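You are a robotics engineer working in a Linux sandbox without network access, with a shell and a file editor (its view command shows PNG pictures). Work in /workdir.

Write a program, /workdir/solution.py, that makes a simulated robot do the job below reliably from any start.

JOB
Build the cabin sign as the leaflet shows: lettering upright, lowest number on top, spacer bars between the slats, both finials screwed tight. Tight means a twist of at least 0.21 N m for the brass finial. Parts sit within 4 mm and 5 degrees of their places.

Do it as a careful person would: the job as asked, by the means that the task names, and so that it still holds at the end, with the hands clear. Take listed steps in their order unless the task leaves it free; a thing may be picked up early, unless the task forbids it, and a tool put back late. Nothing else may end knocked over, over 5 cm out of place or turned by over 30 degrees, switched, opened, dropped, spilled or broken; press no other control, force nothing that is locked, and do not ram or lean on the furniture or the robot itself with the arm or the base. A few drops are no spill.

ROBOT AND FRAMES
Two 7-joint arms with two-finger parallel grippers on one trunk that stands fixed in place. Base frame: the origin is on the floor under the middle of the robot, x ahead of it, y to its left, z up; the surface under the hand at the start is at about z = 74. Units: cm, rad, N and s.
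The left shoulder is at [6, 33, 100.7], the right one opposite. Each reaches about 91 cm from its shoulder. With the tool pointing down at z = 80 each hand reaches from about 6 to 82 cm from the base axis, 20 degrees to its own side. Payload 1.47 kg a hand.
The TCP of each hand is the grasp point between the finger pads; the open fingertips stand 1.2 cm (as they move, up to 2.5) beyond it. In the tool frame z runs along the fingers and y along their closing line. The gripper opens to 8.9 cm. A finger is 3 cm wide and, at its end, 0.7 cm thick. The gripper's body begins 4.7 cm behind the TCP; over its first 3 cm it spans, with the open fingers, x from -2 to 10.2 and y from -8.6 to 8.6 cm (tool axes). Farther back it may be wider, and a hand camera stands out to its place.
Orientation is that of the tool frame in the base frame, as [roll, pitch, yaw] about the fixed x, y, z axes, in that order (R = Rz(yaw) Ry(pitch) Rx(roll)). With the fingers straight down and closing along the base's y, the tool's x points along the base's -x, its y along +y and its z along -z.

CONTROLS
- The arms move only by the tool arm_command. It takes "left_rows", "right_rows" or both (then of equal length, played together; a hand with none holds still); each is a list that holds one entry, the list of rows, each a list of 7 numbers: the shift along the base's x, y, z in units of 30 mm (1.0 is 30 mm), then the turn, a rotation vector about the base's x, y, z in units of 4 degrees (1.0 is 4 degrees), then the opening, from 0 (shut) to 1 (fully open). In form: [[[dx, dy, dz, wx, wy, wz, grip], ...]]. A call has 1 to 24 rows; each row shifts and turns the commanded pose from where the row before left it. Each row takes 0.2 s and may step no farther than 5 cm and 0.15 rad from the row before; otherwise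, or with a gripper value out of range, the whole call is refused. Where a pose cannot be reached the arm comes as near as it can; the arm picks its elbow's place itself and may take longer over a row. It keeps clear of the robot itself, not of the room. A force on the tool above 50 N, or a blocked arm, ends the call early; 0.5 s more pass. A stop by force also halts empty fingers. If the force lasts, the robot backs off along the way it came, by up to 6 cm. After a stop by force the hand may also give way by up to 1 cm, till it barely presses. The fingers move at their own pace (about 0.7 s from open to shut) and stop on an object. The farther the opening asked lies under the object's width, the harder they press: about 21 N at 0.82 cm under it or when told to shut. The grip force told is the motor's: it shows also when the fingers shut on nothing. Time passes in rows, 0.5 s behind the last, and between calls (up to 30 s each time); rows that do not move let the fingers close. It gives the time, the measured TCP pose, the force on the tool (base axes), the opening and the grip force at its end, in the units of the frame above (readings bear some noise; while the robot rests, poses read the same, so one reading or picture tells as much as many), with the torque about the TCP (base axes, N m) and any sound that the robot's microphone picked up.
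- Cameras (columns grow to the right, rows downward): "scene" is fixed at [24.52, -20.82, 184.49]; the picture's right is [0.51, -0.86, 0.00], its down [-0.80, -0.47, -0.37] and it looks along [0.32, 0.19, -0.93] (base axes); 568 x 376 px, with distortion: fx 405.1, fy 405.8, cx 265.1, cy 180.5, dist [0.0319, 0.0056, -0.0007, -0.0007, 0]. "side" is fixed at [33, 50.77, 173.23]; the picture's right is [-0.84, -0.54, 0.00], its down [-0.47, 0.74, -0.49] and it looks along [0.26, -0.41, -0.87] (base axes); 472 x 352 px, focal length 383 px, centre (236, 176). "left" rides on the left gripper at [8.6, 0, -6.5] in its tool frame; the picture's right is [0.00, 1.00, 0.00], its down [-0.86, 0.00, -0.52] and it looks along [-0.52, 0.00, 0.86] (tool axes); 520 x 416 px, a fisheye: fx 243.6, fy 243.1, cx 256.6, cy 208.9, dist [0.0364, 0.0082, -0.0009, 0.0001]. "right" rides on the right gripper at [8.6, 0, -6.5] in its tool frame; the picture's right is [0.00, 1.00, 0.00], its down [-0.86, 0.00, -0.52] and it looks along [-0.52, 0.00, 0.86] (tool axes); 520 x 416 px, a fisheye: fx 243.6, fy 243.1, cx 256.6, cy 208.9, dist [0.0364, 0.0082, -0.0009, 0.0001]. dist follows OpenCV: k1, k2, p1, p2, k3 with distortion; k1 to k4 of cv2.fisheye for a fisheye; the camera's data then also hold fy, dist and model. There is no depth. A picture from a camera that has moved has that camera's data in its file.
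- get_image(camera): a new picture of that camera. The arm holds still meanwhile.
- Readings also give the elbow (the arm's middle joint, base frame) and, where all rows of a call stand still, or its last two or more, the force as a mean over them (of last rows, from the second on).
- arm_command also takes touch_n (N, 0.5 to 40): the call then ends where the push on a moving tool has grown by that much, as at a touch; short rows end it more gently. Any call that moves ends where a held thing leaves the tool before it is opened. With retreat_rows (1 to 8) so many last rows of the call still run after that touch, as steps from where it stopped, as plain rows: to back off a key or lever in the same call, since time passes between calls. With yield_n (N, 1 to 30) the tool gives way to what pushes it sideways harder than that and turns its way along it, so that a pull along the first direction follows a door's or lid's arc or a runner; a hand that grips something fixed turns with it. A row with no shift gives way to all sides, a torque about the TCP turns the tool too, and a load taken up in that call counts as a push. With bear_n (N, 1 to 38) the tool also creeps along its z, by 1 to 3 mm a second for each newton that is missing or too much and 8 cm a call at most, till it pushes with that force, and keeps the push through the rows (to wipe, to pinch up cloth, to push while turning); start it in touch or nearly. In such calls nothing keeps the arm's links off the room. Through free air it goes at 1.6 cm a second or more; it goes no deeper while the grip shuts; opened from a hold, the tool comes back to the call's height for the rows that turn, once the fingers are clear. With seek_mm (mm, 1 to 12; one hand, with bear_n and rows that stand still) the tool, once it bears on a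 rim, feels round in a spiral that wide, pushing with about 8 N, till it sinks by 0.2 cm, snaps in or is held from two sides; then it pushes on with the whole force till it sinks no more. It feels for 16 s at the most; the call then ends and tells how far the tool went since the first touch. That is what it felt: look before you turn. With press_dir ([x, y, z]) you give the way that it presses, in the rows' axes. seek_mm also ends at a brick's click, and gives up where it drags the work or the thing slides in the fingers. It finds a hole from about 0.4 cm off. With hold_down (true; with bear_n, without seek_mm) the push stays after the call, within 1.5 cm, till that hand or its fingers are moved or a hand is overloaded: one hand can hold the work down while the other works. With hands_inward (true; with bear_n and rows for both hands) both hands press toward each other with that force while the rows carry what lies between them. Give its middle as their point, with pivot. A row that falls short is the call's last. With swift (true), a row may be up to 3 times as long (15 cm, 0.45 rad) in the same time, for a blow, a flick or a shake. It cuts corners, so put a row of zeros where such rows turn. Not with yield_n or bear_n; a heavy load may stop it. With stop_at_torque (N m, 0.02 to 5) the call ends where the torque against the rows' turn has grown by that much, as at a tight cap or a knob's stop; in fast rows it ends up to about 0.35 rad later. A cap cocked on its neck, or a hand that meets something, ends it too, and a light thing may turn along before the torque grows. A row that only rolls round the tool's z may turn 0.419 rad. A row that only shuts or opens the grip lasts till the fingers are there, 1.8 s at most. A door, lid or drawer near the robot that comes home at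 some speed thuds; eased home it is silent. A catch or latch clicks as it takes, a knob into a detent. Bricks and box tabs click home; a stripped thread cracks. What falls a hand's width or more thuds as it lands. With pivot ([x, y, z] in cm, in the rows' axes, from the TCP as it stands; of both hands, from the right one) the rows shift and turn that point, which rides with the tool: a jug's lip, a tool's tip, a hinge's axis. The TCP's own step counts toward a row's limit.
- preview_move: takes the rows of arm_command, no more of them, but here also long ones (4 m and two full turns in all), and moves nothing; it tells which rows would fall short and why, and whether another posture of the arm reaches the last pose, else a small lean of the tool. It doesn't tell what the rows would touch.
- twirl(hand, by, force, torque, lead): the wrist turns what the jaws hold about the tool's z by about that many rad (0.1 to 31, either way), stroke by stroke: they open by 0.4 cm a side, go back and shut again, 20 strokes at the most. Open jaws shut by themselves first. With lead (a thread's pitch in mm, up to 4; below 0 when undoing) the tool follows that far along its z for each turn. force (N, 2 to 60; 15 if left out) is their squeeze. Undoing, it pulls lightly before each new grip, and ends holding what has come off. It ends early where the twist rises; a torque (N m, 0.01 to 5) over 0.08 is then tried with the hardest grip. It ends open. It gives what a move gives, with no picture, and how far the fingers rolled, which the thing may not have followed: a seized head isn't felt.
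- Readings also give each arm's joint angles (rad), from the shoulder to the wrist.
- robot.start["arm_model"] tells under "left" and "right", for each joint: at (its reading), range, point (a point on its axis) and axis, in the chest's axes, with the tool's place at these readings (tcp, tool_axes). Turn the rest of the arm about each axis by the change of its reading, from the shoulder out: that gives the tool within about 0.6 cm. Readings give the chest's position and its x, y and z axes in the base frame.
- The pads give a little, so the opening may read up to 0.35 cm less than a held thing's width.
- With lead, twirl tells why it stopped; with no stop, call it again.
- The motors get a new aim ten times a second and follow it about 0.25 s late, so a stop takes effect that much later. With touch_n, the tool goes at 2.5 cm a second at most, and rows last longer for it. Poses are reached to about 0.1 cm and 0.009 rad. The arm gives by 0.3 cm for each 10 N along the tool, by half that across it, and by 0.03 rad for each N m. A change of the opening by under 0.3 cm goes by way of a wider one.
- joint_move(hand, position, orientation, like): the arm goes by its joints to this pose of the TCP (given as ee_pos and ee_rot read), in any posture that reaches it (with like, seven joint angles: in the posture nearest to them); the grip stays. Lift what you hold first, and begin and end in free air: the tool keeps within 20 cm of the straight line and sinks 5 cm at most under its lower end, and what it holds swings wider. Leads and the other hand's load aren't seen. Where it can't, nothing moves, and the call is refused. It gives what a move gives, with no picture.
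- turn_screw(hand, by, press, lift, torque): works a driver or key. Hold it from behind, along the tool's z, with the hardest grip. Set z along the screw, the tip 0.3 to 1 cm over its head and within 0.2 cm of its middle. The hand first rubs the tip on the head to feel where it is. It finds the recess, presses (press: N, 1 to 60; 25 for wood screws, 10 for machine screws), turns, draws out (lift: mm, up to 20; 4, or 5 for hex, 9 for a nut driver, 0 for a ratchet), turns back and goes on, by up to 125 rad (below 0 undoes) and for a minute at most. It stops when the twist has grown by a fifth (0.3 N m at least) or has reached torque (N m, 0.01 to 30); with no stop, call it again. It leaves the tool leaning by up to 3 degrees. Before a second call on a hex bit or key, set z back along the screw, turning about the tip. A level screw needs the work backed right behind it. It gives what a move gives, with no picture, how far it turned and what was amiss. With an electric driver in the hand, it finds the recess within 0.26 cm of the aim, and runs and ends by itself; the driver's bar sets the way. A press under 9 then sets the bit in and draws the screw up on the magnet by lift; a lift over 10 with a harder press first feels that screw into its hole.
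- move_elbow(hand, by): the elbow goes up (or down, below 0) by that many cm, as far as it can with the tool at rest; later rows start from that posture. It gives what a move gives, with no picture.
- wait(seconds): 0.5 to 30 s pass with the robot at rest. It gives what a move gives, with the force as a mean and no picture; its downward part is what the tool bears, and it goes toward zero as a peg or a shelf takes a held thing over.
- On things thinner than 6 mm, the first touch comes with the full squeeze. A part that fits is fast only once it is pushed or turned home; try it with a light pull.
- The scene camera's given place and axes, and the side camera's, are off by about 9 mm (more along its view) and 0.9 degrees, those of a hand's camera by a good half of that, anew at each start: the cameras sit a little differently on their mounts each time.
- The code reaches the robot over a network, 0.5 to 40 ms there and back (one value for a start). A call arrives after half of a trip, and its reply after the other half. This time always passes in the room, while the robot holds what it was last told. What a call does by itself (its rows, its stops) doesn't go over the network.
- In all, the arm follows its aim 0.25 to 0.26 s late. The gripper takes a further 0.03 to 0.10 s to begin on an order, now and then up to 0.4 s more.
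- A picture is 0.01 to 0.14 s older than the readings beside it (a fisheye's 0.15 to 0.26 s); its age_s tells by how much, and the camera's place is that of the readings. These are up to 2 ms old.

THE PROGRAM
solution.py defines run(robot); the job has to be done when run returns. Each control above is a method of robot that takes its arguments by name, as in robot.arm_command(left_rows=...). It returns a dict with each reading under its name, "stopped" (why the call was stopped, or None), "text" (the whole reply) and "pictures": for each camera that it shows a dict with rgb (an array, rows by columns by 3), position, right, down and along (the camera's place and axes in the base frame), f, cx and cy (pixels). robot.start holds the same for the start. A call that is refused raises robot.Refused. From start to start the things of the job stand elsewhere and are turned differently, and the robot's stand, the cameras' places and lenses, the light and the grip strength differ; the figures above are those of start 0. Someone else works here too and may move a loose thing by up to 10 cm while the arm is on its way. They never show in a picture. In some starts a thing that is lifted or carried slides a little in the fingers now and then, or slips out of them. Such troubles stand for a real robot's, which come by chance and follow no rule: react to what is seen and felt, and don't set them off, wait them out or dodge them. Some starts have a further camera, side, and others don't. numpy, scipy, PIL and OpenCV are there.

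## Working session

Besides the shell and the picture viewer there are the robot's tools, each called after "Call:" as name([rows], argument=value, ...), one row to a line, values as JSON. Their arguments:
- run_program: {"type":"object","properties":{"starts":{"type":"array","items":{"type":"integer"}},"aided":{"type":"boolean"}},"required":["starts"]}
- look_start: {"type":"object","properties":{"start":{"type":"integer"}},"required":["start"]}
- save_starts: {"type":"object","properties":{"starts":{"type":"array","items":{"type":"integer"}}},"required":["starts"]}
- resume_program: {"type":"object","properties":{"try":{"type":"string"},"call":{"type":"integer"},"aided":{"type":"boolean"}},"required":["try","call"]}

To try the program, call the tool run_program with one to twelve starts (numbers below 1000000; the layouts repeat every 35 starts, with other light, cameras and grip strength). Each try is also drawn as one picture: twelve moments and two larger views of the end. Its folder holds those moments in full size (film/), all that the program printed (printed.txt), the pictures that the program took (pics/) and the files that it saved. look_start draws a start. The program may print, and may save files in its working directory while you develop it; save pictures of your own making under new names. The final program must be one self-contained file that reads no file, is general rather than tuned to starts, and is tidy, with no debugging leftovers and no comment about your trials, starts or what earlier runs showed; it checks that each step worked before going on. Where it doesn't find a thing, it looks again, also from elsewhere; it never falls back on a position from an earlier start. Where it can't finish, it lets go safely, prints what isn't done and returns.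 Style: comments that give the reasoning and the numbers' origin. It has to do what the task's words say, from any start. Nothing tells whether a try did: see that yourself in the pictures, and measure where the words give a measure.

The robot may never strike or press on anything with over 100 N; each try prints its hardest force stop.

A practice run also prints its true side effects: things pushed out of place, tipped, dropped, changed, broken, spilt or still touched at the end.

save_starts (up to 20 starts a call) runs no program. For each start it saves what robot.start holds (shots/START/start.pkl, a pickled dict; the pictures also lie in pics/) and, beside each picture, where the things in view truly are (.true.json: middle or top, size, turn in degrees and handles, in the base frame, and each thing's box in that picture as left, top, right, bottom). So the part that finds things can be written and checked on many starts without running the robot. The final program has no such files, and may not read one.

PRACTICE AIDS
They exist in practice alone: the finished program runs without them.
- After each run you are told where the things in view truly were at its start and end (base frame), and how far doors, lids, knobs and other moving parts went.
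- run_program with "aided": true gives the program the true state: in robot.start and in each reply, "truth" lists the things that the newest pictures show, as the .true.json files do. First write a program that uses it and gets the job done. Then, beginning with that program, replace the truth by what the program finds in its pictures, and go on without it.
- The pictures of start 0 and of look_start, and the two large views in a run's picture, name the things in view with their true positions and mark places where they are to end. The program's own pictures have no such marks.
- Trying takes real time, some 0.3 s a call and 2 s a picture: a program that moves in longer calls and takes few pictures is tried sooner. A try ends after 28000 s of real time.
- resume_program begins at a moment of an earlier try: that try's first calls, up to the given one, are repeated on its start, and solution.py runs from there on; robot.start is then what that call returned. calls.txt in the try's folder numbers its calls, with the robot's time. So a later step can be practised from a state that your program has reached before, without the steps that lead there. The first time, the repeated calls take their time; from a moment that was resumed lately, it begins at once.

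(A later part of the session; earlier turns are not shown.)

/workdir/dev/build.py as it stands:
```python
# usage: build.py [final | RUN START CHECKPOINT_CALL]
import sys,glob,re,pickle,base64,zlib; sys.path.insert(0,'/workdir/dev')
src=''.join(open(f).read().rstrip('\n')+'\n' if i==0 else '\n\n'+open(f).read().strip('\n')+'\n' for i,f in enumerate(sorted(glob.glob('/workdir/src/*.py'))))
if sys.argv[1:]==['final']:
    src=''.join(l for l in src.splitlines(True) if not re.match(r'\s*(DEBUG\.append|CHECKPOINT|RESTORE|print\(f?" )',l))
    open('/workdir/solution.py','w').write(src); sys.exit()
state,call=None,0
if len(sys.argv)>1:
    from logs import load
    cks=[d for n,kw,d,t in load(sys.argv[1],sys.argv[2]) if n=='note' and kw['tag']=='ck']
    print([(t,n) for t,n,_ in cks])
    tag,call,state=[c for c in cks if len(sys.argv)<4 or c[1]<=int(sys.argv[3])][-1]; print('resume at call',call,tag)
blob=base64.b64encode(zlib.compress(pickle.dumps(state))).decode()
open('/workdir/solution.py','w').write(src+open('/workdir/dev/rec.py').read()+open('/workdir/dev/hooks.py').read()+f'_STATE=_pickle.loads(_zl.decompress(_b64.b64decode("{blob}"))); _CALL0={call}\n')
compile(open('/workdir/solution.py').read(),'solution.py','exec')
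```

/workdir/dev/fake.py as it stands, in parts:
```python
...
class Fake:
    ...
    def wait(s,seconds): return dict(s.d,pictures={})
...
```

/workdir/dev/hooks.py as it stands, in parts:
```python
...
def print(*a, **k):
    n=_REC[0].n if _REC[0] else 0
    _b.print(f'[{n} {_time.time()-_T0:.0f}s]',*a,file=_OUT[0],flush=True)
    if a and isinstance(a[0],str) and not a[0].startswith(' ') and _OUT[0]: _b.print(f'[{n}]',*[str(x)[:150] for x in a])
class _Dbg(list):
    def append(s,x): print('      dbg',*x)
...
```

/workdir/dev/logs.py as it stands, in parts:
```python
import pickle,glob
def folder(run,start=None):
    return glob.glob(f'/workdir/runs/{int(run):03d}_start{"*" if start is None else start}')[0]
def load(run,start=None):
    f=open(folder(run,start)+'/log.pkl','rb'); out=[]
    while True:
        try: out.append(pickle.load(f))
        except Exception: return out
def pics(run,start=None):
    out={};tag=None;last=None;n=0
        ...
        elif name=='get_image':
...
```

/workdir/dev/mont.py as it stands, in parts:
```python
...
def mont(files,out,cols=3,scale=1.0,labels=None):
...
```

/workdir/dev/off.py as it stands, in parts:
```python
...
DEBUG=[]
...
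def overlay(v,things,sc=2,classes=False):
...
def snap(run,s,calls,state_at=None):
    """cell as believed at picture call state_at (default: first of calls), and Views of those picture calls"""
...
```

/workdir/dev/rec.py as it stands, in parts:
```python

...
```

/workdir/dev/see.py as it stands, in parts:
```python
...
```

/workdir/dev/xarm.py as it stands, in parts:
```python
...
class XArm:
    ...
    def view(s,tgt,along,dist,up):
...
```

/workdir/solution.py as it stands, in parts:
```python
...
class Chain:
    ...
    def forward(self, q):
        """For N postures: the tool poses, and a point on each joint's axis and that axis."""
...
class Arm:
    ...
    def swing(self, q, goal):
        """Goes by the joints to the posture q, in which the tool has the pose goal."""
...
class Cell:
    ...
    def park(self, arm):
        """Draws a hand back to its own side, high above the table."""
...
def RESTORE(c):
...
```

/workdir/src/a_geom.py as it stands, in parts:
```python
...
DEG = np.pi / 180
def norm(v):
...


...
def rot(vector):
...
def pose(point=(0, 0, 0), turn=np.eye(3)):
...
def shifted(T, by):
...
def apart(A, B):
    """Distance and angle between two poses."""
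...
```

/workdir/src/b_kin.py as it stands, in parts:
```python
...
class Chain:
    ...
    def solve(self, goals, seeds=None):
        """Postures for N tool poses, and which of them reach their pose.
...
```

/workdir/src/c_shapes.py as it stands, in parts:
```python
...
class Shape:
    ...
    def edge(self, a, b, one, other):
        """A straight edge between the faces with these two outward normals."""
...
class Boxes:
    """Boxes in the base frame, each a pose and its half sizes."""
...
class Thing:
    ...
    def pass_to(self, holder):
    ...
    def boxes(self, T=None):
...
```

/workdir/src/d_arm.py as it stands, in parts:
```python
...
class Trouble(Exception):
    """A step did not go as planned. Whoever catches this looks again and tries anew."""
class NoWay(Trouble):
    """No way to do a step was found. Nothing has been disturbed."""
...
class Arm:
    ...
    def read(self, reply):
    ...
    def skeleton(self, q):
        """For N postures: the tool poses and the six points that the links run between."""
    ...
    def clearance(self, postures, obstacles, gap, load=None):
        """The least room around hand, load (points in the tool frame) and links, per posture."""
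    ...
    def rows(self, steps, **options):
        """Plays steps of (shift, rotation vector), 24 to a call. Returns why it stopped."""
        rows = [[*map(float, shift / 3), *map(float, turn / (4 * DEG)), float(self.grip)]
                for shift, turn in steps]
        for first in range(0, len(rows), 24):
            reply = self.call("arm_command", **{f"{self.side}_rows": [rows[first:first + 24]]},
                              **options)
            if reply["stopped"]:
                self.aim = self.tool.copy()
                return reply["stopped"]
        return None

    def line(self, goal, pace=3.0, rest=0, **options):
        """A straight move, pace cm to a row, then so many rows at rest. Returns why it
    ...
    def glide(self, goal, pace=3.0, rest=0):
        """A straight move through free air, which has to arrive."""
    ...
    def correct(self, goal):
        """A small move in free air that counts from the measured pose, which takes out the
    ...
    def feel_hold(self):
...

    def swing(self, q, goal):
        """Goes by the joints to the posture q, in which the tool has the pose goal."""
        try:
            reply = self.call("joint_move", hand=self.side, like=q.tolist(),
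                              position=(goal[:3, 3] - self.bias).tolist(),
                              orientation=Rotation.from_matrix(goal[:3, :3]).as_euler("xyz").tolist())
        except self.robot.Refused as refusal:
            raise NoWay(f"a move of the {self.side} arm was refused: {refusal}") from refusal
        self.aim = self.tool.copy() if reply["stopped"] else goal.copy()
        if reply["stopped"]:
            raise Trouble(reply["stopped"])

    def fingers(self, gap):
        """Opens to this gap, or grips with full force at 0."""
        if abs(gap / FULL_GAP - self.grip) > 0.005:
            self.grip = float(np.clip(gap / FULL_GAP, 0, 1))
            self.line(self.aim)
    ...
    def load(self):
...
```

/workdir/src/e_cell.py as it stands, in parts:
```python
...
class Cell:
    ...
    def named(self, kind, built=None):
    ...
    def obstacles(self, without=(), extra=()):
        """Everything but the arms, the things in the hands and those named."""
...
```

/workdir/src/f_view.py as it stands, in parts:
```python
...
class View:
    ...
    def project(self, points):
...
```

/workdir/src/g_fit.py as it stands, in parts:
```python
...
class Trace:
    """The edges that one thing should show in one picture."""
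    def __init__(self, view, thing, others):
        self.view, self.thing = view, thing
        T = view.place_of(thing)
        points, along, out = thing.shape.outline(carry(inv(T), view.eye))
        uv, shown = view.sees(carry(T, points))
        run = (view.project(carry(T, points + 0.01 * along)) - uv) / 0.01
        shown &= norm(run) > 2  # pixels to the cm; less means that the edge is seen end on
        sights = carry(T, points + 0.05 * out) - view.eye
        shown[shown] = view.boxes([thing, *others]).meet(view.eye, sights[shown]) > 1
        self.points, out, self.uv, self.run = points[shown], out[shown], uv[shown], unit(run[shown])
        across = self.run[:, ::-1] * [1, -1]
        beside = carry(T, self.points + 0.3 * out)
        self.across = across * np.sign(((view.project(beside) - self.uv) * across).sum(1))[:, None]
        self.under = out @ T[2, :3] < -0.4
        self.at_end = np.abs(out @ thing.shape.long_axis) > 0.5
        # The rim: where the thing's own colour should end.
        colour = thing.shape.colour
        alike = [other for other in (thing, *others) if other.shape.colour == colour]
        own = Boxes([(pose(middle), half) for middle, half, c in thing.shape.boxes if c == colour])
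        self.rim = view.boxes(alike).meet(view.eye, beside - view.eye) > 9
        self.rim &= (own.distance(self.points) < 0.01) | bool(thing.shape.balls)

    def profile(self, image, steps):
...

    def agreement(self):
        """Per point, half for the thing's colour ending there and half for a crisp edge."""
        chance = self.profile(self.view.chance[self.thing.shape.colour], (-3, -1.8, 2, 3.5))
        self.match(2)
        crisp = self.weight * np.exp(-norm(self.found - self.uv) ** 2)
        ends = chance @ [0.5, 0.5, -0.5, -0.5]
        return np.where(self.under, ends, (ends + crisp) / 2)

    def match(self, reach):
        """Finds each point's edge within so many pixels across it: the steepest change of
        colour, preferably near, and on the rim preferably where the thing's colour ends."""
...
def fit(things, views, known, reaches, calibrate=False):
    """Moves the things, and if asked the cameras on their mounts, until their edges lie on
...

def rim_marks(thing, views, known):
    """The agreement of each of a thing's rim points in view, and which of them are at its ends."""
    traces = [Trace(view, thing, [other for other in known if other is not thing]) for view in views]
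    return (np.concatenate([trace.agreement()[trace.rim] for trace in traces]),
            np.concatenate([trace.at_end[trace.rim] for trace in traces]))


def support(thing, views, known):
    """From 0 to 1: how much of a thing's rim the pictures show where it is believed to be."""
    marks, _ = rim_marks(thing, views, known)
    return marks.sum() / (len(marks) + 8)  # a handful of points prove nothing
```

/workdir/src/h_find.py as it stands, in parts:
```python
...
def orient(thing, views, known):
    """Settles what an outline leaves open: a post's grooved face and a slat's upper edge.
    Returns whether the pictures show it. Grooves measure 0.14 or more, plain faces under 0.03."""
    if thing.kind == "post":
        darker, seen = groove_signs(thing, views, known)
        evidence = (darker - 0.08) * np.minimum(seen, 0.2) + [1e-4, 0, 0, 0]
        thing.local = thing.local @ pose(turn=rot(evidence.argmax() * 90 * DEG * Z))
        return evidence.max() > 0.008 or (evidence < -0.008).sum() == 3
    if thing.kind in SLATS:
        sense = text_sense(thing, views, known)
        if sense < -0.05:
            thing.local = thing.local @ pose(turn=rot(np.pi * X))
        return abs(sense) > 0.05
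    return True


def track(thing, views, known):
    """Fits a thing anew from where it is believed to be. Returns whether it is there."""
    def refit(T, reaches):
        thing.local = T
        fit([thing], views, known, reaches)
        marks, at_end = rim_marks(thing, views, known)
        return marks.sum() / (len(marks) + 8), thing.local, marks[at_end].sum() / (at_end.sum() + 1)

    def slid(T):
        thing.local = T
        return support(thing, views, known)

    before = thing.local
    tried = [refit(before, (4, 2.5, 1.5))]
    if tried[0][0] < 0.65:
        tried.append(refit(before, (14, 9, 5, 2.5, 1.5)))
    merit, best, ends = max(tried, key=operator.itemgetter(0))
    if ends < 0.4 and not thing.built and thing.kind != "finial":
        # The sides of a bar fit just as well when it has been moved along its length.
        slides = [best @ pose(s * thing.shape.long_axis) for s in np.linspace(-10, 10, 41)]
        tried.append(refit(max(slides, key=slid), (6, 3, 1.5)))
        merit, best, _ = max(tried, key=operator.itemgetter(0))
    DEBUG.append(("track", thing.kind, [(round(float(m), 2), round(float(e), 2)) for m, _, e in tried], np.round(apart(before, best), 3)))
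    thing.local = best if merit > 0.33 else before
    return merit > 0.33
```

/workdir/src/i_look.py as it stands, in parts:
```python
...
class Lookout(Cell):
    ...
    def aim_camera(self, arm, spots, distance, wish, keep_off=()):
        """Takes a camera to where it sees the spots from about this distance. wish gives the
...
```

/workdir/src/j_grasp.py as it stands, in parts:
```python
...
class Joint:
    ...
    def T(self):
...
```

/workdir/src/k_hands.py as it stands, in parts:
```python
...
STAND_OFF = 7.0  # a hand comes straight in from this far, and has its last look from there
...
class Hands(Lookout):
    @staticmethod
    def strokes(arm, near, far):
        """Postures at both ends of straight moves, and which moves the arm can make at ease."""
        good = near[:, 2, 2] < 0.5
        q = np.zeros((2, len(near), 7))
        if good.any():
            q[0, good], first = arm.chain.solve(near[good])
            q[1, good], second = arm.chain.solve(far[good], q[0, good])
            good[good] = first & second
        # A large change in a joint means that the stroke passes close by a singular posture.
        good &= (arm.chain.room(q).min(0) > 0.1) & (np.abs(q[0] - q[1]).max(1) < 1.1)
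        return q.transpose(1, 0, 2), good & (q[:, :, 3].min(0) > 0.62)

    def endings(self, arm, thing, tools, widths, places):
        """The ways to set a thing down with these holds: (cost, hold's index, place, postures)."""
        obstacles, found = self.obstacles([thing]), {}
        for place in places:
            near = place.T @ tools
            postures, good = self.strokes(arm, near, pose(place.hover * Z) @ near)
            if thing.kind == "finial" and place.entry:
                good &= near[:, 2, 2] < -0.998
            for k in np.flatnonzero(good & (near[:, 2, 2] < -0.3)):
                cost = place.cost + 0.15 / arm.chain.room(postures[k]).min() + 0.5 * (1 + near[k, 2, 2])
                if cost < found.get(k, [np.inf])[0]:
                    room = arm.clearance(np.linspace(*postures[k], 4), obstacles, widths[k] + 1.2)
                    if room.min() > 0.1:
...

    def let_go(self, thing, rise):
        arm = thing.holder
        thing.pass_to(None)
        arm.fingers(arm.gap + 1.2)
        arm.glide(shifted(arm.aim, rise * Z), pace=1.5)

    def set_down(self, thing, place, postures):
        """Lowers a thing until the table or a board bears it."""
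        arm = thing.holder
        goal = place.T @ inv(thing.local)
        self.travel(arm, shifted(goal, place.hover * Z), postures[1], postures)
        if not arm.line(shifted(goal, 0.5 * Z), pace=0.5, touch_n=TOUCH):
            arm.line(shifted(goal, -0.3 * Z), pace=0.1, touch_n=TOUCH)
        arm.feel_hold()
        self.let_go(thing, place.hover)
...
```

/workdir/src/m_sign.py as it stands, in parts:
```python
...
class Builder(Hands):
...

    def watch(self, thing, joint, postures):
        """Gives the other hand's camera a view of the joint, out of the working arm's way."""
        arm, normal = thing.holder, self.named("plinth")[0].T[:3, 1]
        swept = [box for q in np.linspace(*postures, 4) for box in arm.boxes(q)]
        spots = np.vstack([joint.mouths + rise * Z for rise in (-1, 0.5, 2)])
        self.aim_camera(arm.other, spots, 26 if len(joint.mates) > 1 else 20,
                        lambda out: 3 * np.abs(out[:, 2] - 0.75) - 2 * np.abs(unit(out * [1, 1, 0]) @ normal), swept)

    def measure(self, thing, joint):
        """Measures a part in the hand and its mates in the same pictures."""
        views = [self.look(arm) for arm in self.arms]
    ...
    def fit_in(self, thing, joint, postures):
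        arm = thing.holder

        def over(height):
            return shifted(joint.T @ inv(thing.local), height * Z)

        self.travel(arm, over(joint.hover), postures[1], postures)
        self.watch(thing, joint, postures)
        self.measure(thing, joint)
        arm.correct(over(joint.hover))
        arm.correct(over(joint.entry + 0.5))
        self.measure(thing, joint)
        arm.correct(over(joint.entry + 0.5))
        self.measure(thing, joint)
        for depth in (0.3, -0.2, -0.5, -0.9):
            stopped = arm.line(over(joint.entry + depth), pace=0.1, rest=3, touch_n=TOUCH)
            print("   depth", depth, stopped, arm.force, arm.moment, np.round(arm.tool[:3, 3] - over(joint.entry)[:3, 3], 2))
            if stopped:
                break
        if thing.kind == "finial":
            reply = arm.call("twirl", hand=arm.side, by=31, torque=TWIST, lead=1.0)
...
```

View /workdir/tmp/a.png

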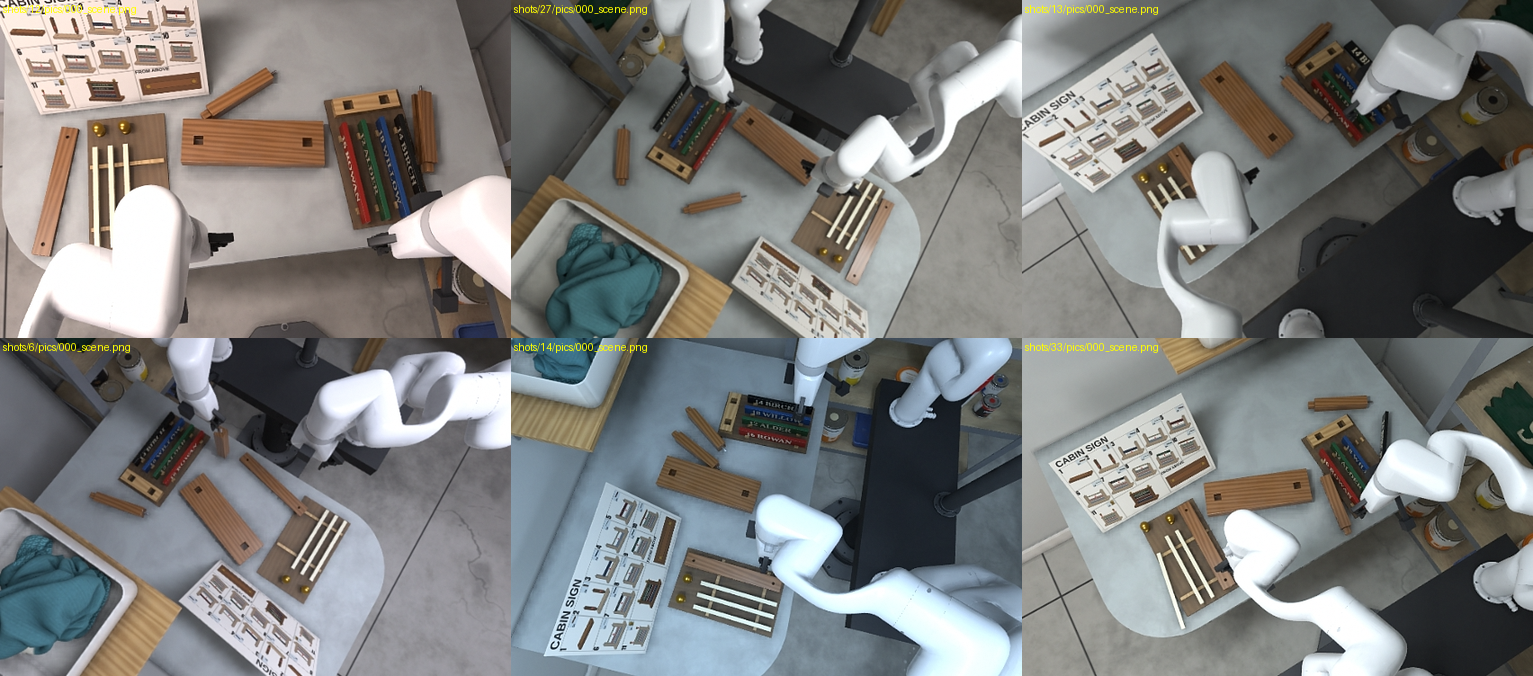

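```bash
cd /workdir && export OMP_NUM_THREADS=1 OPENBLAS_NUM_THREADS=1; rm tmp/a.png; python3 dev/see.py c x1.3 908:1:54,56 908:31:47
```

```text
(no output)
```

View /workdir/tmp/a.png

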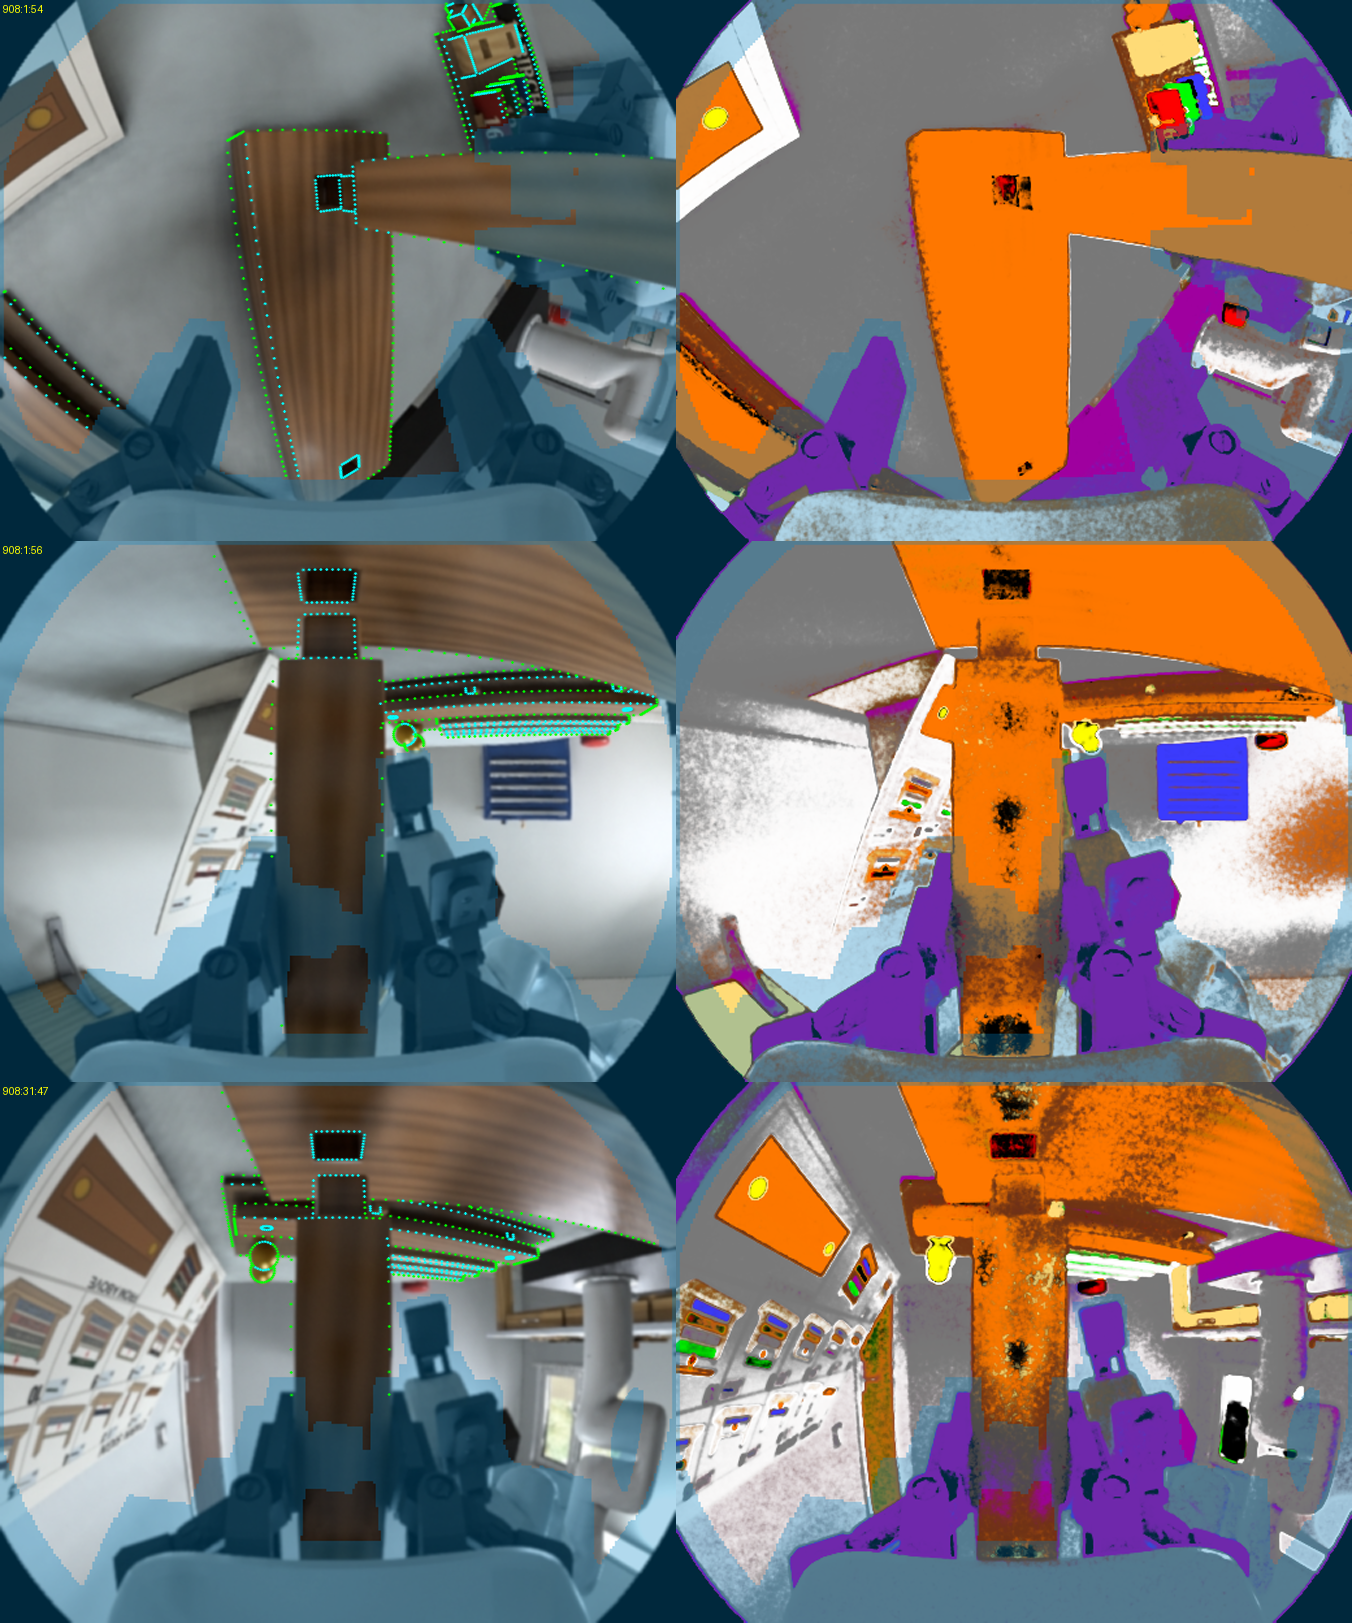

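```bash
cd /workdir && export OMP_NUM_THREADS=1 OPENBLAS_NUM_THREADS=1; python3 - <<'E'
exec(open('/workdir/dev/off.py').read())
L=[l for l in load(8,34) if l[0]!='note']
class R: start=L[0][2]
c=Builder(R)
for n,kw,d,t in L[-4:]:
    print(n,{k:np.round(v,2) for k,v in kw.items() if k in('like','position')},d.get('left_joint angles'),d.get('right_ee_pos'),d.get('refused'))
for a in c.arms: a.read(L[-2][2])
q=np.linspace(c.left.q,L[-1][1]['like'],7); T,b=c.left.skeleton(q)
print(c.left.chain.low,c.left.chain.high)
for k in range(7): print(T[k,:3,3],T[k,:3,2],T[k,:3,0],b[k,3],c.left.clearance(q[k],Boxes(c.right.boxes()),3.4))
E
```

```text
arm_command {} [0.4, 0.862, 0.002, 1.576, 0.091, 0.176, -0.108] [50.67, -15.42, 103.95] None
arm_command {} [0.408, 0.716, -0.01, 1.599, 0.082, 0.3, -0.093] [50.67, -15.42, 103.95] None
joint_move {'like': array([ 0.34,  0.08, -0.01,  2.39,  0.37,  0.15, -0.45]), 'position': array([56.58, 17.17, 89.4 ])} [0.291, 0.066, 0.037, 2.416, 0.353, 0.143, -0.431] [50.66, -15.39, 103.95] None
joint_move {'like': array([ 1.01, -0.08,  0.  ,  2.37, -1.58,  0.69, -1.06]), 'position': array([41.21, -5.51, 97.93])} None None it found no way there; nothing moved
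[-3.05 -2.02 -3.05 -0.05 -3.05 -1.66 -3.05] [3.05 2.06 3.05 3.16 3.05 3.11 3.05]
[56.5  17.28 89.42] [ 0.46 -0.21 -0.86] [ 0.79 -0.35  0.5 ] [ 38.45  21.99 107.28] [13.98]
[53.   10.81 89.54] [ 0.4 -0.2 -0.9] [ 0.5  -0.77  0.39] [ 36.96  18.36 108.32] [7.87]
[49.25  6.33 89.59] [ 0.39 -0.13 -0.91] [ 0.08 -0.98  0.18] [ 35.04  14.94 109.36] [4.9]
[46.18  3.34 90.06] [ 0.45 -0.06 -0.89] [-0.33 -0.94 -0.11] [ 32.72  11.8  110.41] [4.34]
[44.17  0.91 91.4 ] [ 0.57 -0.02 -0.82] [-0.61 -0.67 -0.41] [ 30.05   8.97 111.46] [5.99]
[42.94 -1.89 93.96] [ 0.72 -0.05 -0.69] [-0.67 -0.29 -0.68] [ 27.06   6.5  112.51] [7.12]
[41.64 -5.72 97.88] [ 0.85 -0.16 -0.5 ] [-0.5   0.09 -0.86] [ 23.8    4.43 113.56] [6.32]
```

```bash
cd /workdir && python3 dev/build.py 8 34 && cat >> solution.py <<'E'
def _run(r):
    c=Builder(r); RESTORE(c)
    for a in c.arms: a.read(r.wait(seconds=0.5))
    L=c.left; q0=L.q.copy(); q1=np.array([1.01,-0.08,0,2.37,-1.58,0.69,-1.06])
    def go(q,tag):
        try: L.swing(q,L.chain.forward(q)[0][0]); print(tag,'ok',L.q,L.clearance(L.q,Boxes(c.right.boxes()),3.4))
        except Trouble as e: print(tag,e)
    for k in range(1,7): go(q0+(q1-q0)*k/6,f'step{k}')
    go(q0,'back')
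    c.park(c.right)
    go(q1,'whole after park')
E
```

```text
[('post', 31)]
resume at call 31 post
```

Call:
resume_program(try="008_start34", call=40)

```text
start 34: the program ran to its end; ended at 102 s after 11 calls; force stops 0; side effects: cabin post is still touched; picture: runs/009_start34/film.png
truly, at the start (base frame, cm): sign plinth middle [45.5, 6.7, 75.8], turned 79.0 degrees; grooved post middle [76.4, -4.3, 85.3], turned 157.0 degrees; grooved post middle [73.3, 4.8, 75.7], turned -114.0 degrees; blue name slat middle [52.3, -25.0, 76.6], turned -180.0 degrees; spacer bar middle [52.5, 47.3, 76.2], turned 178.0 degrees; red name slat middle [52.3, -15.8, 76.6], turned -180.0 degrees; spacer bar middle [52.3, 43.8, 76.2], turned 178.0 degrees; black name slat middle [58.5, -35.7, 75.0], turned 170.0 degrees; spacer bar middle [52.2, 40.2, 76.2], turned 178.0 degrees; green name slat middle [52.3, -20.4, 76.6], turned -180.0 degrees; top rail middle [55.4, 34.2, 76.2], turned 178.0 degrees; brass finial middle [68.9, 45.7, 76.9], turned 88.0 degrees; brass finial middle [68.6, 39.5, 76.9], turned 88.0 degrees; spacer board middle [55.7, 40.0, 74.8], turned -92.0 degrees; slat board middle [55.8, -22.7, 75.5], turned -90.0 degrees; cabin sign leaflet middle [85.5, 39.3, 87.3], turned -86.0 degrees
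truly, at the end (base frame, cm): sign plinth middle [45.5, 6.7, 75.8], turned 79.0 degrees; grooved post middle [76.4, -4.3, 85.3], turned 157.0 degrees; grooved post middle [42.9, -5.8, 97.7], turned 79.0 degrees; blue name slat middle [52.3, -25.0, 76.6], turned -180.0 degrees; spacer bar middle [52.5, 47.3, 76.2], turned 178.0 degrees; red name slat middle [52.3, -15.8, 76.6], turned -180.0 degrees; spacer bar middle [52.3, 43.8, 76.2], turned 178.0 degrees; black name slat middle [58.5, -35.7, 75.0], turned 170.0 degrees; spacer bar middle [52.2, 40.2, 76.2], turned 178.0 degrees; green name slat middle [52.3, -20.4, 76.6], turned -180.0 degrees; top rail middle [55.4, 34.2, 76.2], turned 178.0 degrees; brass finial middle [68.9, 45.7, 76.9], turned 88.0 degrees; brass finial middle [68.6, 39.5, 76.9], turned 88.0 degrees; slat board middle [55.8, -22.7, 75.5], turned -90.0 degrees; green plaque middle [27.1, -65.0, 95.7], turned -180.0 degrees
[34] step1 ok [ 0.37  0.03  0.08  2.42  0.03  0.23 -0.53] [8.05]
[35] step2 ok [ 0.43  0.01  0.13  2.42 -0.29  0.32 -0.65] [5.23]
[36] step3 ok [ 0.48 -0.02  0.19  2.41 -0.61  0.41 -0.74] [4.64]
[37] step4 ok [ 0.53 -0.04  0.26  2.4  -0.92  0.51 -0.86] [6.08]
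[38] step5 ok [ 0.87 -0.07  0.04  2.39 -1.25  0.6  -0.96] [7.2]
[39] step6 ok [ 0.91 -0.09  0.11  2.38 -1.57  0.69 -1.06] [6.37]
[40] back ok [ 0.45  0.06 -0.11  2.43  0.41  0.14 -0.48] [14.13]
[42] whole after park ok [ 0.94 -0.09  0.08  2.38 -1.57  0.69 -1.06] [19.56]
[42] end; cpu 1 s, wall 47 s
```

```bash
cd /workdir && cat > dev/ed.py <<'E'
def sub(path,old,new,count=1):
    p='/workdir/src/'+path; s=open(p).read()
    assert s.count(old)>=1,(path,old[:60]); assert count!=1 or s.count(old)==1,('many',path,old[:60])
    open(p,'w').write(s.replace(old,new))
def fun(path,name,new):
    """replaces a whole def (or class) by name; new='' deletes it"""
    import re
    p='/workdir/src/'+path; L=open(p).read().split('\n')
    ks=[k for k,l in enumerate(L) if re.match(r'\s*(def|class) '+name+r'\b',l)]; assert len(ks)==1,(path,name,ks)
    a=ks[0]; ind=len(L[a])-len(L[a].lstrip()); b=a+1
    while b<len(L) and (not L[b].strip() or len(L[b])-len(L[b].lstrip())>ind): b+=1
    while not L[b-1].strip(): b-=1
    while L[a-1].strip().startswith('@'): a-=1
    if not new:
        while not L[a-1].strip(): a-=1
    L[a:b]=new.strip('\n').split('\n') if new else []
    open(p,'w').write('\n'.join(L))
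E
cat > tmp/e.py <<'E'
import sys; sys.path.insert(0,'/workdir/dev')
from ed import *
fun('e_cell.py','follow','''
    @staticmethod
    def follow(arm, path, goal):
        """joint_move refuses ways that stray 20 cm from the straight line or sag 5 cm, so
        legs that come near that are halved, and so are long legs that it refuses anyway."""
        path = list(path)
        while path:
            tools = arm.chain.forward(np.linspace(arm.q, path[0], 9))[0]
            points = tools[:, :3, 3]
            strays = norm(points - np.linspace(points[0], points[-1], 9)).max()
            sags = min(points[0, 2], points[-1, 2]) - points[:, 2].min()
            if strays < 14 and sags < 3 and arm.swing(path[0], tools[-1] if path[1:] else goal):
                path.pop(0)
            elif norm(path[0] - arm.q) > 0.3:
                path.insert(0, (arm.q + path[0]) / 2)
            else:
                raise NoWay(f"the {arm.side} arm cannot go the way that was planned")
''')
fun('d_arm.py','swing','''
    def swing(self, q, goal):
        """Goes by the joints to the posture q, in which the tool has the pose goal. Returns
        whether the robot accepted that."""
        angles = Rotation.from_matrix(goal[:3, :3]).as_euler("xyz")
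        try:
            reply = self.call("joint_move", hand=self.side, like=q.tolist(),
                              position=(goal[:3, 3] - self.bias).tolist(), orientation=angles.tolist())
        except self.robot.Refused:
            return False
        self.aim = self.tool.copy() if reply["stopped"] else goal.copy()
        self.feel_hold()
        if reply["stopped"]:
            raise Trouble(reply["stopped"])
        return True
''')
sub('d_arm.py','''            if reply["stopped"]:
                self.aim = self.tool.copy()
                return reply["stopped"]
        return None''','''            if reply["stopped"]:
                self.aim = self.tool.copy()
                self.feel_hold()
                return reply["stopped"]
        return None''')
sub('g_fit.py','self.under = out @ T[2, :3] < -0.4','self.under = (out @ T[2, :3] < -0.4) & (thing.holder is None)')
fun('g_fit.py','agreement','''
    def agreement(self):
        """Per point, half for the thing's colour ending there and half for a crisp edge.
        Edges inside the rim have only their crispness to show."""
        chance = self.profile(self.view.chance[self.thing.shape.colour], (-3, -1.8, 2, 3.5))
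        self.match(2)
        crisp = self.weight * np.exp(-norm(self.found - self.uv) ** 2)
        ends = chance @ [0.5, 0.5, -0.5, -0.5]
        return np.where(self.rim, np.where(self.under, ends, (ends + crisp) / 2), 1.5 * np.minimum(crisp, 0.5))
''')
fun('g_fit.py','rim_marks','''
def edge_marks(thing, views, known):
    """For a thing's edge points in view: their agreement, which of them are on its rim, and
    which at its ends."""
    traces = [Trace(view, thing, [other for other in known if other is not thing]) for view in views]
    return [np.concatenate(column)
            for column in zip(*((trace.agreement(), trace.rim, trace.at_end) for trace in traces))]
''')
sub('g_fit.py','''    marks, _ = rim_marks(thing, views, known)
    return marks.sum() / (len(marks) + 8)''','''    marks, rim, _ = edge_marks(thing, views, known)
    return marks[rim].sum() / (rim.sum() + 8)''')
sub('h_find.py','''        thing.local = thing.local @ pose(turn=rot(evidence.argmax() * 90 * DEG * Z))
        return evidence.max() > 0.008 or (evidence < -0.008).sum() == 3''','''        if not thing.sure or evidence.max() > max(evidence[0], 0) + 0.008 or evidence[0] < -0.008:
            thing.local = thing.local @ pose(turn=rot(evidence.argmax() * 90 * DEG * Z))
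        DEBUG.append(("groove", darker, seen))
        return evidence.max() > 0.008 or (evidence < -0.008).sum() == 3''')
fun('h_find.py','track','''
def track(thing, views, known):
    """Fits a thing anew from where it is believed to be. Returns whether it is there."""
    def judged(T, reaches=(), handicap=0):
        """The evidence for a pose, the pose, and the mean marks of all edges and of the ends.
        Chance edges get marks of about 0.2."""
        thing.local = T
        if reaches:
            fit([thing], views, known, reaches)
        marks, _, at_end = edge_marks(thing, views, known)
        return ((marks - 0.2).sum() - handicap, thing.local, marks.sum() / (len(marks) + 4),
                (marks[at_end].sum() + 1) / (at_end.sum() + 2))

    before, evidence = thing.local, operator.itemgetter(0)
    best = judged(before, (4, 2.5, 1.5))
    DEBUG.append(("track", thing.kind, np.round([best[0], *best[2:]], 2)))
    if min(best[2:]) < 0.5:
        best = max(best, judged(before, (14, 9, 5, 2.5, 1.5), 3), key=evidence)
    if best[3] < 0.25 and not thing.built and thing.kind != "finial":
        # The sides of a bar fit just as well when it has been moved along its length.
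        slid = max((judged(best[1] @ pose(s * thing.shape.long_axis), (4,))
                    for s in np.linspace(-10, 10, 26)), key=evidence)
        best = max(best, judged(slid[1], (2.5, 1.5), 6), key=evidence)
    DEBUG.append(("   ->", np.round([best[0], *best[2:]], 2), np.round(apart(before, best[1]), 3)))
    thing.local = best[1] if best[2] > 0.3 else before
    return best[2] > 0.3
''')
fun('k_hands.py','let_go','''
    def let_go(self, thing, rise):
        """Opens the fingers and draws them off: upward, backward, or as much of both as
        leaves the most room."""
        arm = thing.holder
        thing.pass_to(None)
        arm.fingers(arm.gap + 1.2)
        back = -STAND_OFF * arm.aim[:3, 2]
        goals = [shifted(arm.aim, way) for way in (rise * Z, back, back + 3 * Z, back / 2 + rise * Z)]
        postures, good = arm.chain.solve(goals, arm.q)
        room = np.array([arm.clearance(np.linspace(arm.q, q, 7)[1:], self.obstacles(), arm.gap) for q in postures])
        merit = np.minimum(room[:, -1], 2) + 10 * np.minimum(room, 0.2).sum(1) + 100 * good
        arm.glide(goals[merit.argmax()], pace=1.5)
''')
fun('m_sign.py','watch','''
    def watch(self, thing, joint, postures):
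        """Gives the other hand's camera a view of the joint, out of the working arm's way.
        A part can only slide along the pads, which shows best along their closing line."""
        arm, bar = thing.holder, len(joint.mates) > 1
        swept = [box for q in np.linspace(*postures, 4) for box in arm.boxes(q)]
        spots = np.vstack([joint.mouths + rise * Z for rise in (-1, 0.5, 2)])
        self.aim_camera(arm.other, spots, 26 if bar else 22, keep_off=swept, wish=lambda out:
                        5 * np.abs(out[:, 2] - (0.7 if bar else 0.5)) - 2.5 * np.abs(out @ arm.tool[:3, 1]))
''')
sub('m_sign.py','''        self.measure(thing, joint)
        arm.correct(over(joint.hover))''','''        self.measure(thing, joint)
        shift, turn = apart(arm.tool, over(joint.hover))
        if shift > 1.2 or turn > 0.08:
            return  # too far from what was checked for room; it has to be planned anew
        arm.correct(over(joint.hover))''')
E
python3 tmp/e.py; export OMP_NUM_THREADS=1 OPENBLAS_NUM_THREADS=1; python3 - <<'E'
exec(open('/workdir/dev/off.py').read())
for s,calls in((1,[54,56]),(31,[45,47])):
    c,v=snap(908,s,calls); h=c.right.held
    for t in (h,c.named('plinth')[0]):
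        t0=time.time(); track(t,v,c.things); print(*DEBUG[-2],*DEBUG[-1],time.time()-t0)
    orient(h,v,c.things); print(DEBUG[-1])
    h.local=h.local@pose(3*Z); t0=time.time(); track(h,v,c.things); print(*DEBUG[-2],*DEBUG[-1],time.time()-t0)
E
python3 dev/build.py
```

```text
track post [34.75  0.49  0.6 ]    -> [34.75  0.49  0.6 ] [0.18 0.01] 0.03602766990661621
track plinth [98.96  0.54  0.48]    -> [98.96  0.54  0.48] [0.03 0.  ] 0.052970170974731445
('groove', array([ 0.  , -0.12,  0.  , -0.02]), array([0.  , 0.88, 0.  , 0.76]))
track post [4.81 0.24 0.03]    -> [24.58  0.45  0.37] [3.5  0.04] 0.21205544471740723
track post [38.03  0.52  0.6 ]    -> [38.03  0.52  0.6 ] [0.31 0.02] 0.01434326171875
track plinth [87.63  0.54  0.57]    -> [87.63  0.54  0.57] [0.06 0.  ] 0.01851487159729004
('groove', array([ 0.  , -0.12,  0.  ,  0.01]), array([0.  , 0.76, 0.  , 0.78]))
track post [3.02 0.22 0.02]    -> [32.95  0.53  0.62] [3. 0.] 0.20980548858642578
```

Call:
run_program(starts=[1,34], aided=true)

```text
start 1: the program ran to its end; ended at 114 s after 68 calls; force stops 0; side effects: cabin post is still touched; picture: runs/010_start1/film.png
truly, at the start (base frame, cm): sign plinth middle [48.1, 5.2, 75.8], turned -25.0 degrees; grooved post middle [68.2, -12.9, 75.7], turned -70.0 degrees; grooved post middle [72.9, -36.8, 75.8], turned 26.0 degrees; blue name slat middle [47.3, -35.0, 76.6], turned -180.0 degrees; spacer bar middle [46.4, 35.0, 76.2], turned -179.0 degrees; red name slat middle [47.3, -25.8, 76.6], turned -180.0 degrees; spacer bar middle [46.3, 32.4, 76.2], turned -179.0 degrees; black name slat middle [57.9, -44.3, 75.8], turned -171.0 degrees; spacer bar middle [46.4, 28.8, 76.2], turned -179.0 degrees; green name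 slat middle [47.3, -30.4, 76.6], turned -180.0 degrees; top rail middle [50.0, 23.1, 76.2], turned -179.0 degrees; brass finial middle [62.8, 35.4, 76.9], turned 91.0 degrees; brass finial middle [62.9, 29.2, 76.9], turned 91.0 degrees; slat board middle [50.8, -32.7, 75.5], turned -90.0 degrees; spacer board middle [49.9, 28.9, 74.8], turned -89.0 degrees
truly, at the end (base frame, cm): sign plinth middle [48.1, 5.2, 75.8], turned -25.0 degrees; grooved post middle [59.4, -0.3, 88.9], turned 155.0 degrees; grooved post middle [72.9, -36.8, 75.8], turned 26.0 degrees; blue name slat middle [47.3, -35.0, 76.6], turned -180.0 degrees; spacer bar middle [46.4, 35.0, 76.2], turned -179.0 degrees; red name slat middle [47.3, -25.8, 76.6], turned -180.0 degrees; spacer bar middle [46.3, 32.4, 76.2], turned -179.0 degrees; black name slat middle [57.9, -44.3, 75.8], turned -171.0 degrees; spacer bar middle [46.4, 28.8, 76.2], turned -179.0 degrees; green name slat middle [47.3, -30.4, 76.6], turned -180.0 degrees; top rail middle [50.0, 23.1, 76.2], turned -179.0 degrees; brass finial middle [62.8, 35.4, 76.9], turned 91.0 degrees; brass finial middle [62.9, 29.2, 76.9], turned 91.0 degrees; spacer board middle [49.9, 28.9, 74.8], turned -89.0 degrees; slat board middle [50.8, -32.7, 75.5], turned -90.0 degrees; cabin sign leaflet middle [79.8, 29.0, 87.3], turned -92.0 degrees
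[68] end; cpu 31 s, wall 92 s

start 34: the program ran to its end; ended at 105 s after 60 calls; force stops 0; side effects: cabin post is still touched; picture: runs/010_start34/film.png
truly, at the start (base frame, cm): sign plinth middle [45.5, 6.7, 75.8], turned 79.0 degrees; grooved post middle [76.4, -4.3, 85.3], turned 157.0 degrees; grooved post middle [73.3, 4.8, 75.7], turned -114.0 degrees; blue name slat middle [52.3, -25.0, 76.6], turned -180.0 degrees; spacer bar middle [52.5, 47.3, 76.2], turned 178.0 degrees; red name slat middle [52.3, -15.8, 76.6], turned -180.0 degrees; spacer bar middle [52.3, 43.8, 76.2], turned 178.0 degrees; black name slat middle [58.5, -35.7, 75.0], turned 170.0 degrees; spacer bar middle [52.2, 40.2, 76.2], turned 178.0 degrees; green name slat middle [52.3, -20.4, 76.6], turned -180.0 degrees; top rail middle [55.4, 34.2, 76.2], turned 178.0 degrees; brass finial middle [68.9, 45.7, 76.9], turned 88.0 degrees; brass finial middle [68.6, 39.5, 76.9], turned 88.0 degrees; spacer board middle [55.7, 40.0, 74.8], turned -92.0 degrees; slat board middle [55.8, -22.7, 75.5], turned -90.0 degrees; cabin sign leaflet middle [85.5, 39.3, 87.3], turned -86.0 degrees
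truly, at the end (base frame, cm): sign plinth middle [45.5, 6.7, 75.8], turned 79.0 degrees; grooved post middle [76.4, -4.3, 85.3], turned 157.0 degrees; grooved post middle [43.1, -5.9, 88.9], turned 79.0 degrees; blue name slat middle [52.3, -25.0, 76.6], turned -180.0 degrees; spacer bar middle [52.5, 47.3, 76.2], turned 178.0 degrees; red name slat middle [52.3, -15.8, 76.6], turned -180.0 degrees; spacer bar middle [52.3, 43.8, 76.2], turned 178.0 degrees; black name slat middle [58.5, -35.7, 75.0], turned 170.0 degrees; spacer bar middle [52.2, 40.2, 76.2], turned 178.0 degrees; green name slat middle [52.3, -20.4, 76.6], turned -180.0 degrees; top rail middle [55.4, 34.2, 76.2], turned 178.0 degrees; brass finial middle [68.9, 45.7, 76.9], turned 88.0 degrees; brass finial middle [68.6, 39.5, 76.9], turned 88.0 degrees; slat board middle [55.8, -22.7, 75.5], turned -90.0 degrees
[60] end; cpu 32 s, wall 88 s
```

```bash
cd /workdir && cat > dev/o.sh <<'E'
#!/bin/bash
# o.sh RUN START [from-call] [d]
f=/workdir/runs/$(printf %03d $1)_start$2/out.txt
awk -v a=${3:-0} -v b=${4:-99999} '/^\[/{n=substr($1,2)+0} n>=a&&n<=b' $f | if [ -n "$5" ]; then cat; else grep -v ' dbg '; fi | grep -v '^  ' | sed 's/ [0-9]*s\]/]/; s/  */ /g' | cut -c1-170
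E
chmod +x dev/o.sh; dev/o.sh 10 1; dev/o.sh 10 34
```

```text
[32] == checkpoint post
[56] off [ 0.17 -0.06 4.31] [-0.4 -0.7 0.3] hold [-0.96 0.06 1.2 ]
[60] off [ 0.09 -0. 2.71] [0.5 0.2 0. ] hold [-0.98 0.05 1.27]
[63] off [0.11 0.01 2.7 ] [-0.1 0.7 0. ] hold [-1. -0.01 1.32]
[64] depth 0.3 None [-0.03 -0.12 -1.45] [ 0. 0.02 -0.02] [-0.04 -0.08 0.21]
[65] depth -0.2 stopped in row 5 (right hand): the force on the tool changed by as much as was asked; the commanded pose now lies on the row's line, as far along as the t
[68] off [-0.14 -0.03 2.23] [-0.3 -0.6 0. ] hold [-0.98 0.04 1.25]
[68] end; cpu 31 s, wall 92 s
[31] == checkpoint post
[48] off [-0.45 0.05 4.08] [-0.1 -0.3 0.1] hold [-0.96 0.02 0.94]
[52] off [-0.02 0.02 2.7 ] [ 0. -0.2 0.2] hold [-0.95 0.02 0.95]
[55] off [-0.02 0.02 2.69] [-0. -0.2 0.1] hold [-0.95 0.02 0.95]
[56] depth 0.3 None [ 0.04 0.13 -1.35] [0.03 0. 0.01] [0.03 0.01 0.32]
[57] depth -0.2 stopped in row 5 (left hand): the force on the tool changed by as much as was asked; the commanded pose now lies on the row's line, as far along as the to
[60] off [-0.03 0.03 2.36] [0.2 0.1 0.2] hold [-0.96 0.02 0.92]
[60] end; cpu 32 s, wall 88 s
```

```bash
cd /workdir && export OMP_NUM_THREADS=1 OPENBLAS_NUM_THREADS=1; grep -h 'depth -0.2' runs/010_start*/out.txt | cut -c130-; cat > dev/zoom.py <<'E'
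# usage: zoom.py [raw] [w=40] run:start:call[:stateat]@x,y,z ... crops around a base-frame point
exec(open('/workdir/dev/off.py').read())
ims=[];lab=[]; w=next((int(a[2:]) for a in sys.argv if a[:2]=='w='),40); sc=max(1,round(240/w))
for a in sys.argv[1:]:
    if ':' not in a: continue
    a,p=a.split('@'); p=np.array(eval(p),float); run,s,calls,*at=a.split(':')
    for c in calls.split(','):
        cell,views=snap(run,s,[int(c)],int(at[0]) if at else None); v=views[0]
        u=np.round(v.project(p)).astype(int); crop=v.image[max(u[1]-w,0):u[1]+w,max(u[0]-w,0):u[0]+w]
        v.image=255*(v.image/np.percentile(crop,99.5))**.7
        ims.append(overlay(v,[] if 'raw' in sys.argv else cell.things,sc).crop(tuple(np.r_[u-w,u+w]*sc))); lab.append(f'{run}:{s}:{c}')
mont(ims,'/workdir/tmp/a.png',min(len(ims),3 if len(ims)!=4 else 2),1,lab)
E
python3 dev/zoom.py 10:1:67,68@59.6,-0.3,78.5 10:34:59,60@43.1,-5.9,78.5
```

```text
ow lies on the row's line, as far along as the tool got [-0.5 -0.3  0.9] [ 0.    0.03 -0.02] [-0.04  0.02  0.02]
w lies on the row's line, as far along as the tool got [-0.5  0.3 -0.3] [ 0.01 -0.01  0.04] [0.07 0.06 0.15]Traceback (most recent call last):
  File "/workdir/dev/zoom.py", line 8, in <module>
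    cell,views=snap(run,s,[int(c)],int(at[0]) if at else None); v=views[0]
               ~~~~^^^^^^^^^^^^^^^^^^^^^^^^^^^^^^^^^^^^^^^^^^^
  File "<string>", line 43, in snap
ValueError: min() iterable argument is empty
```

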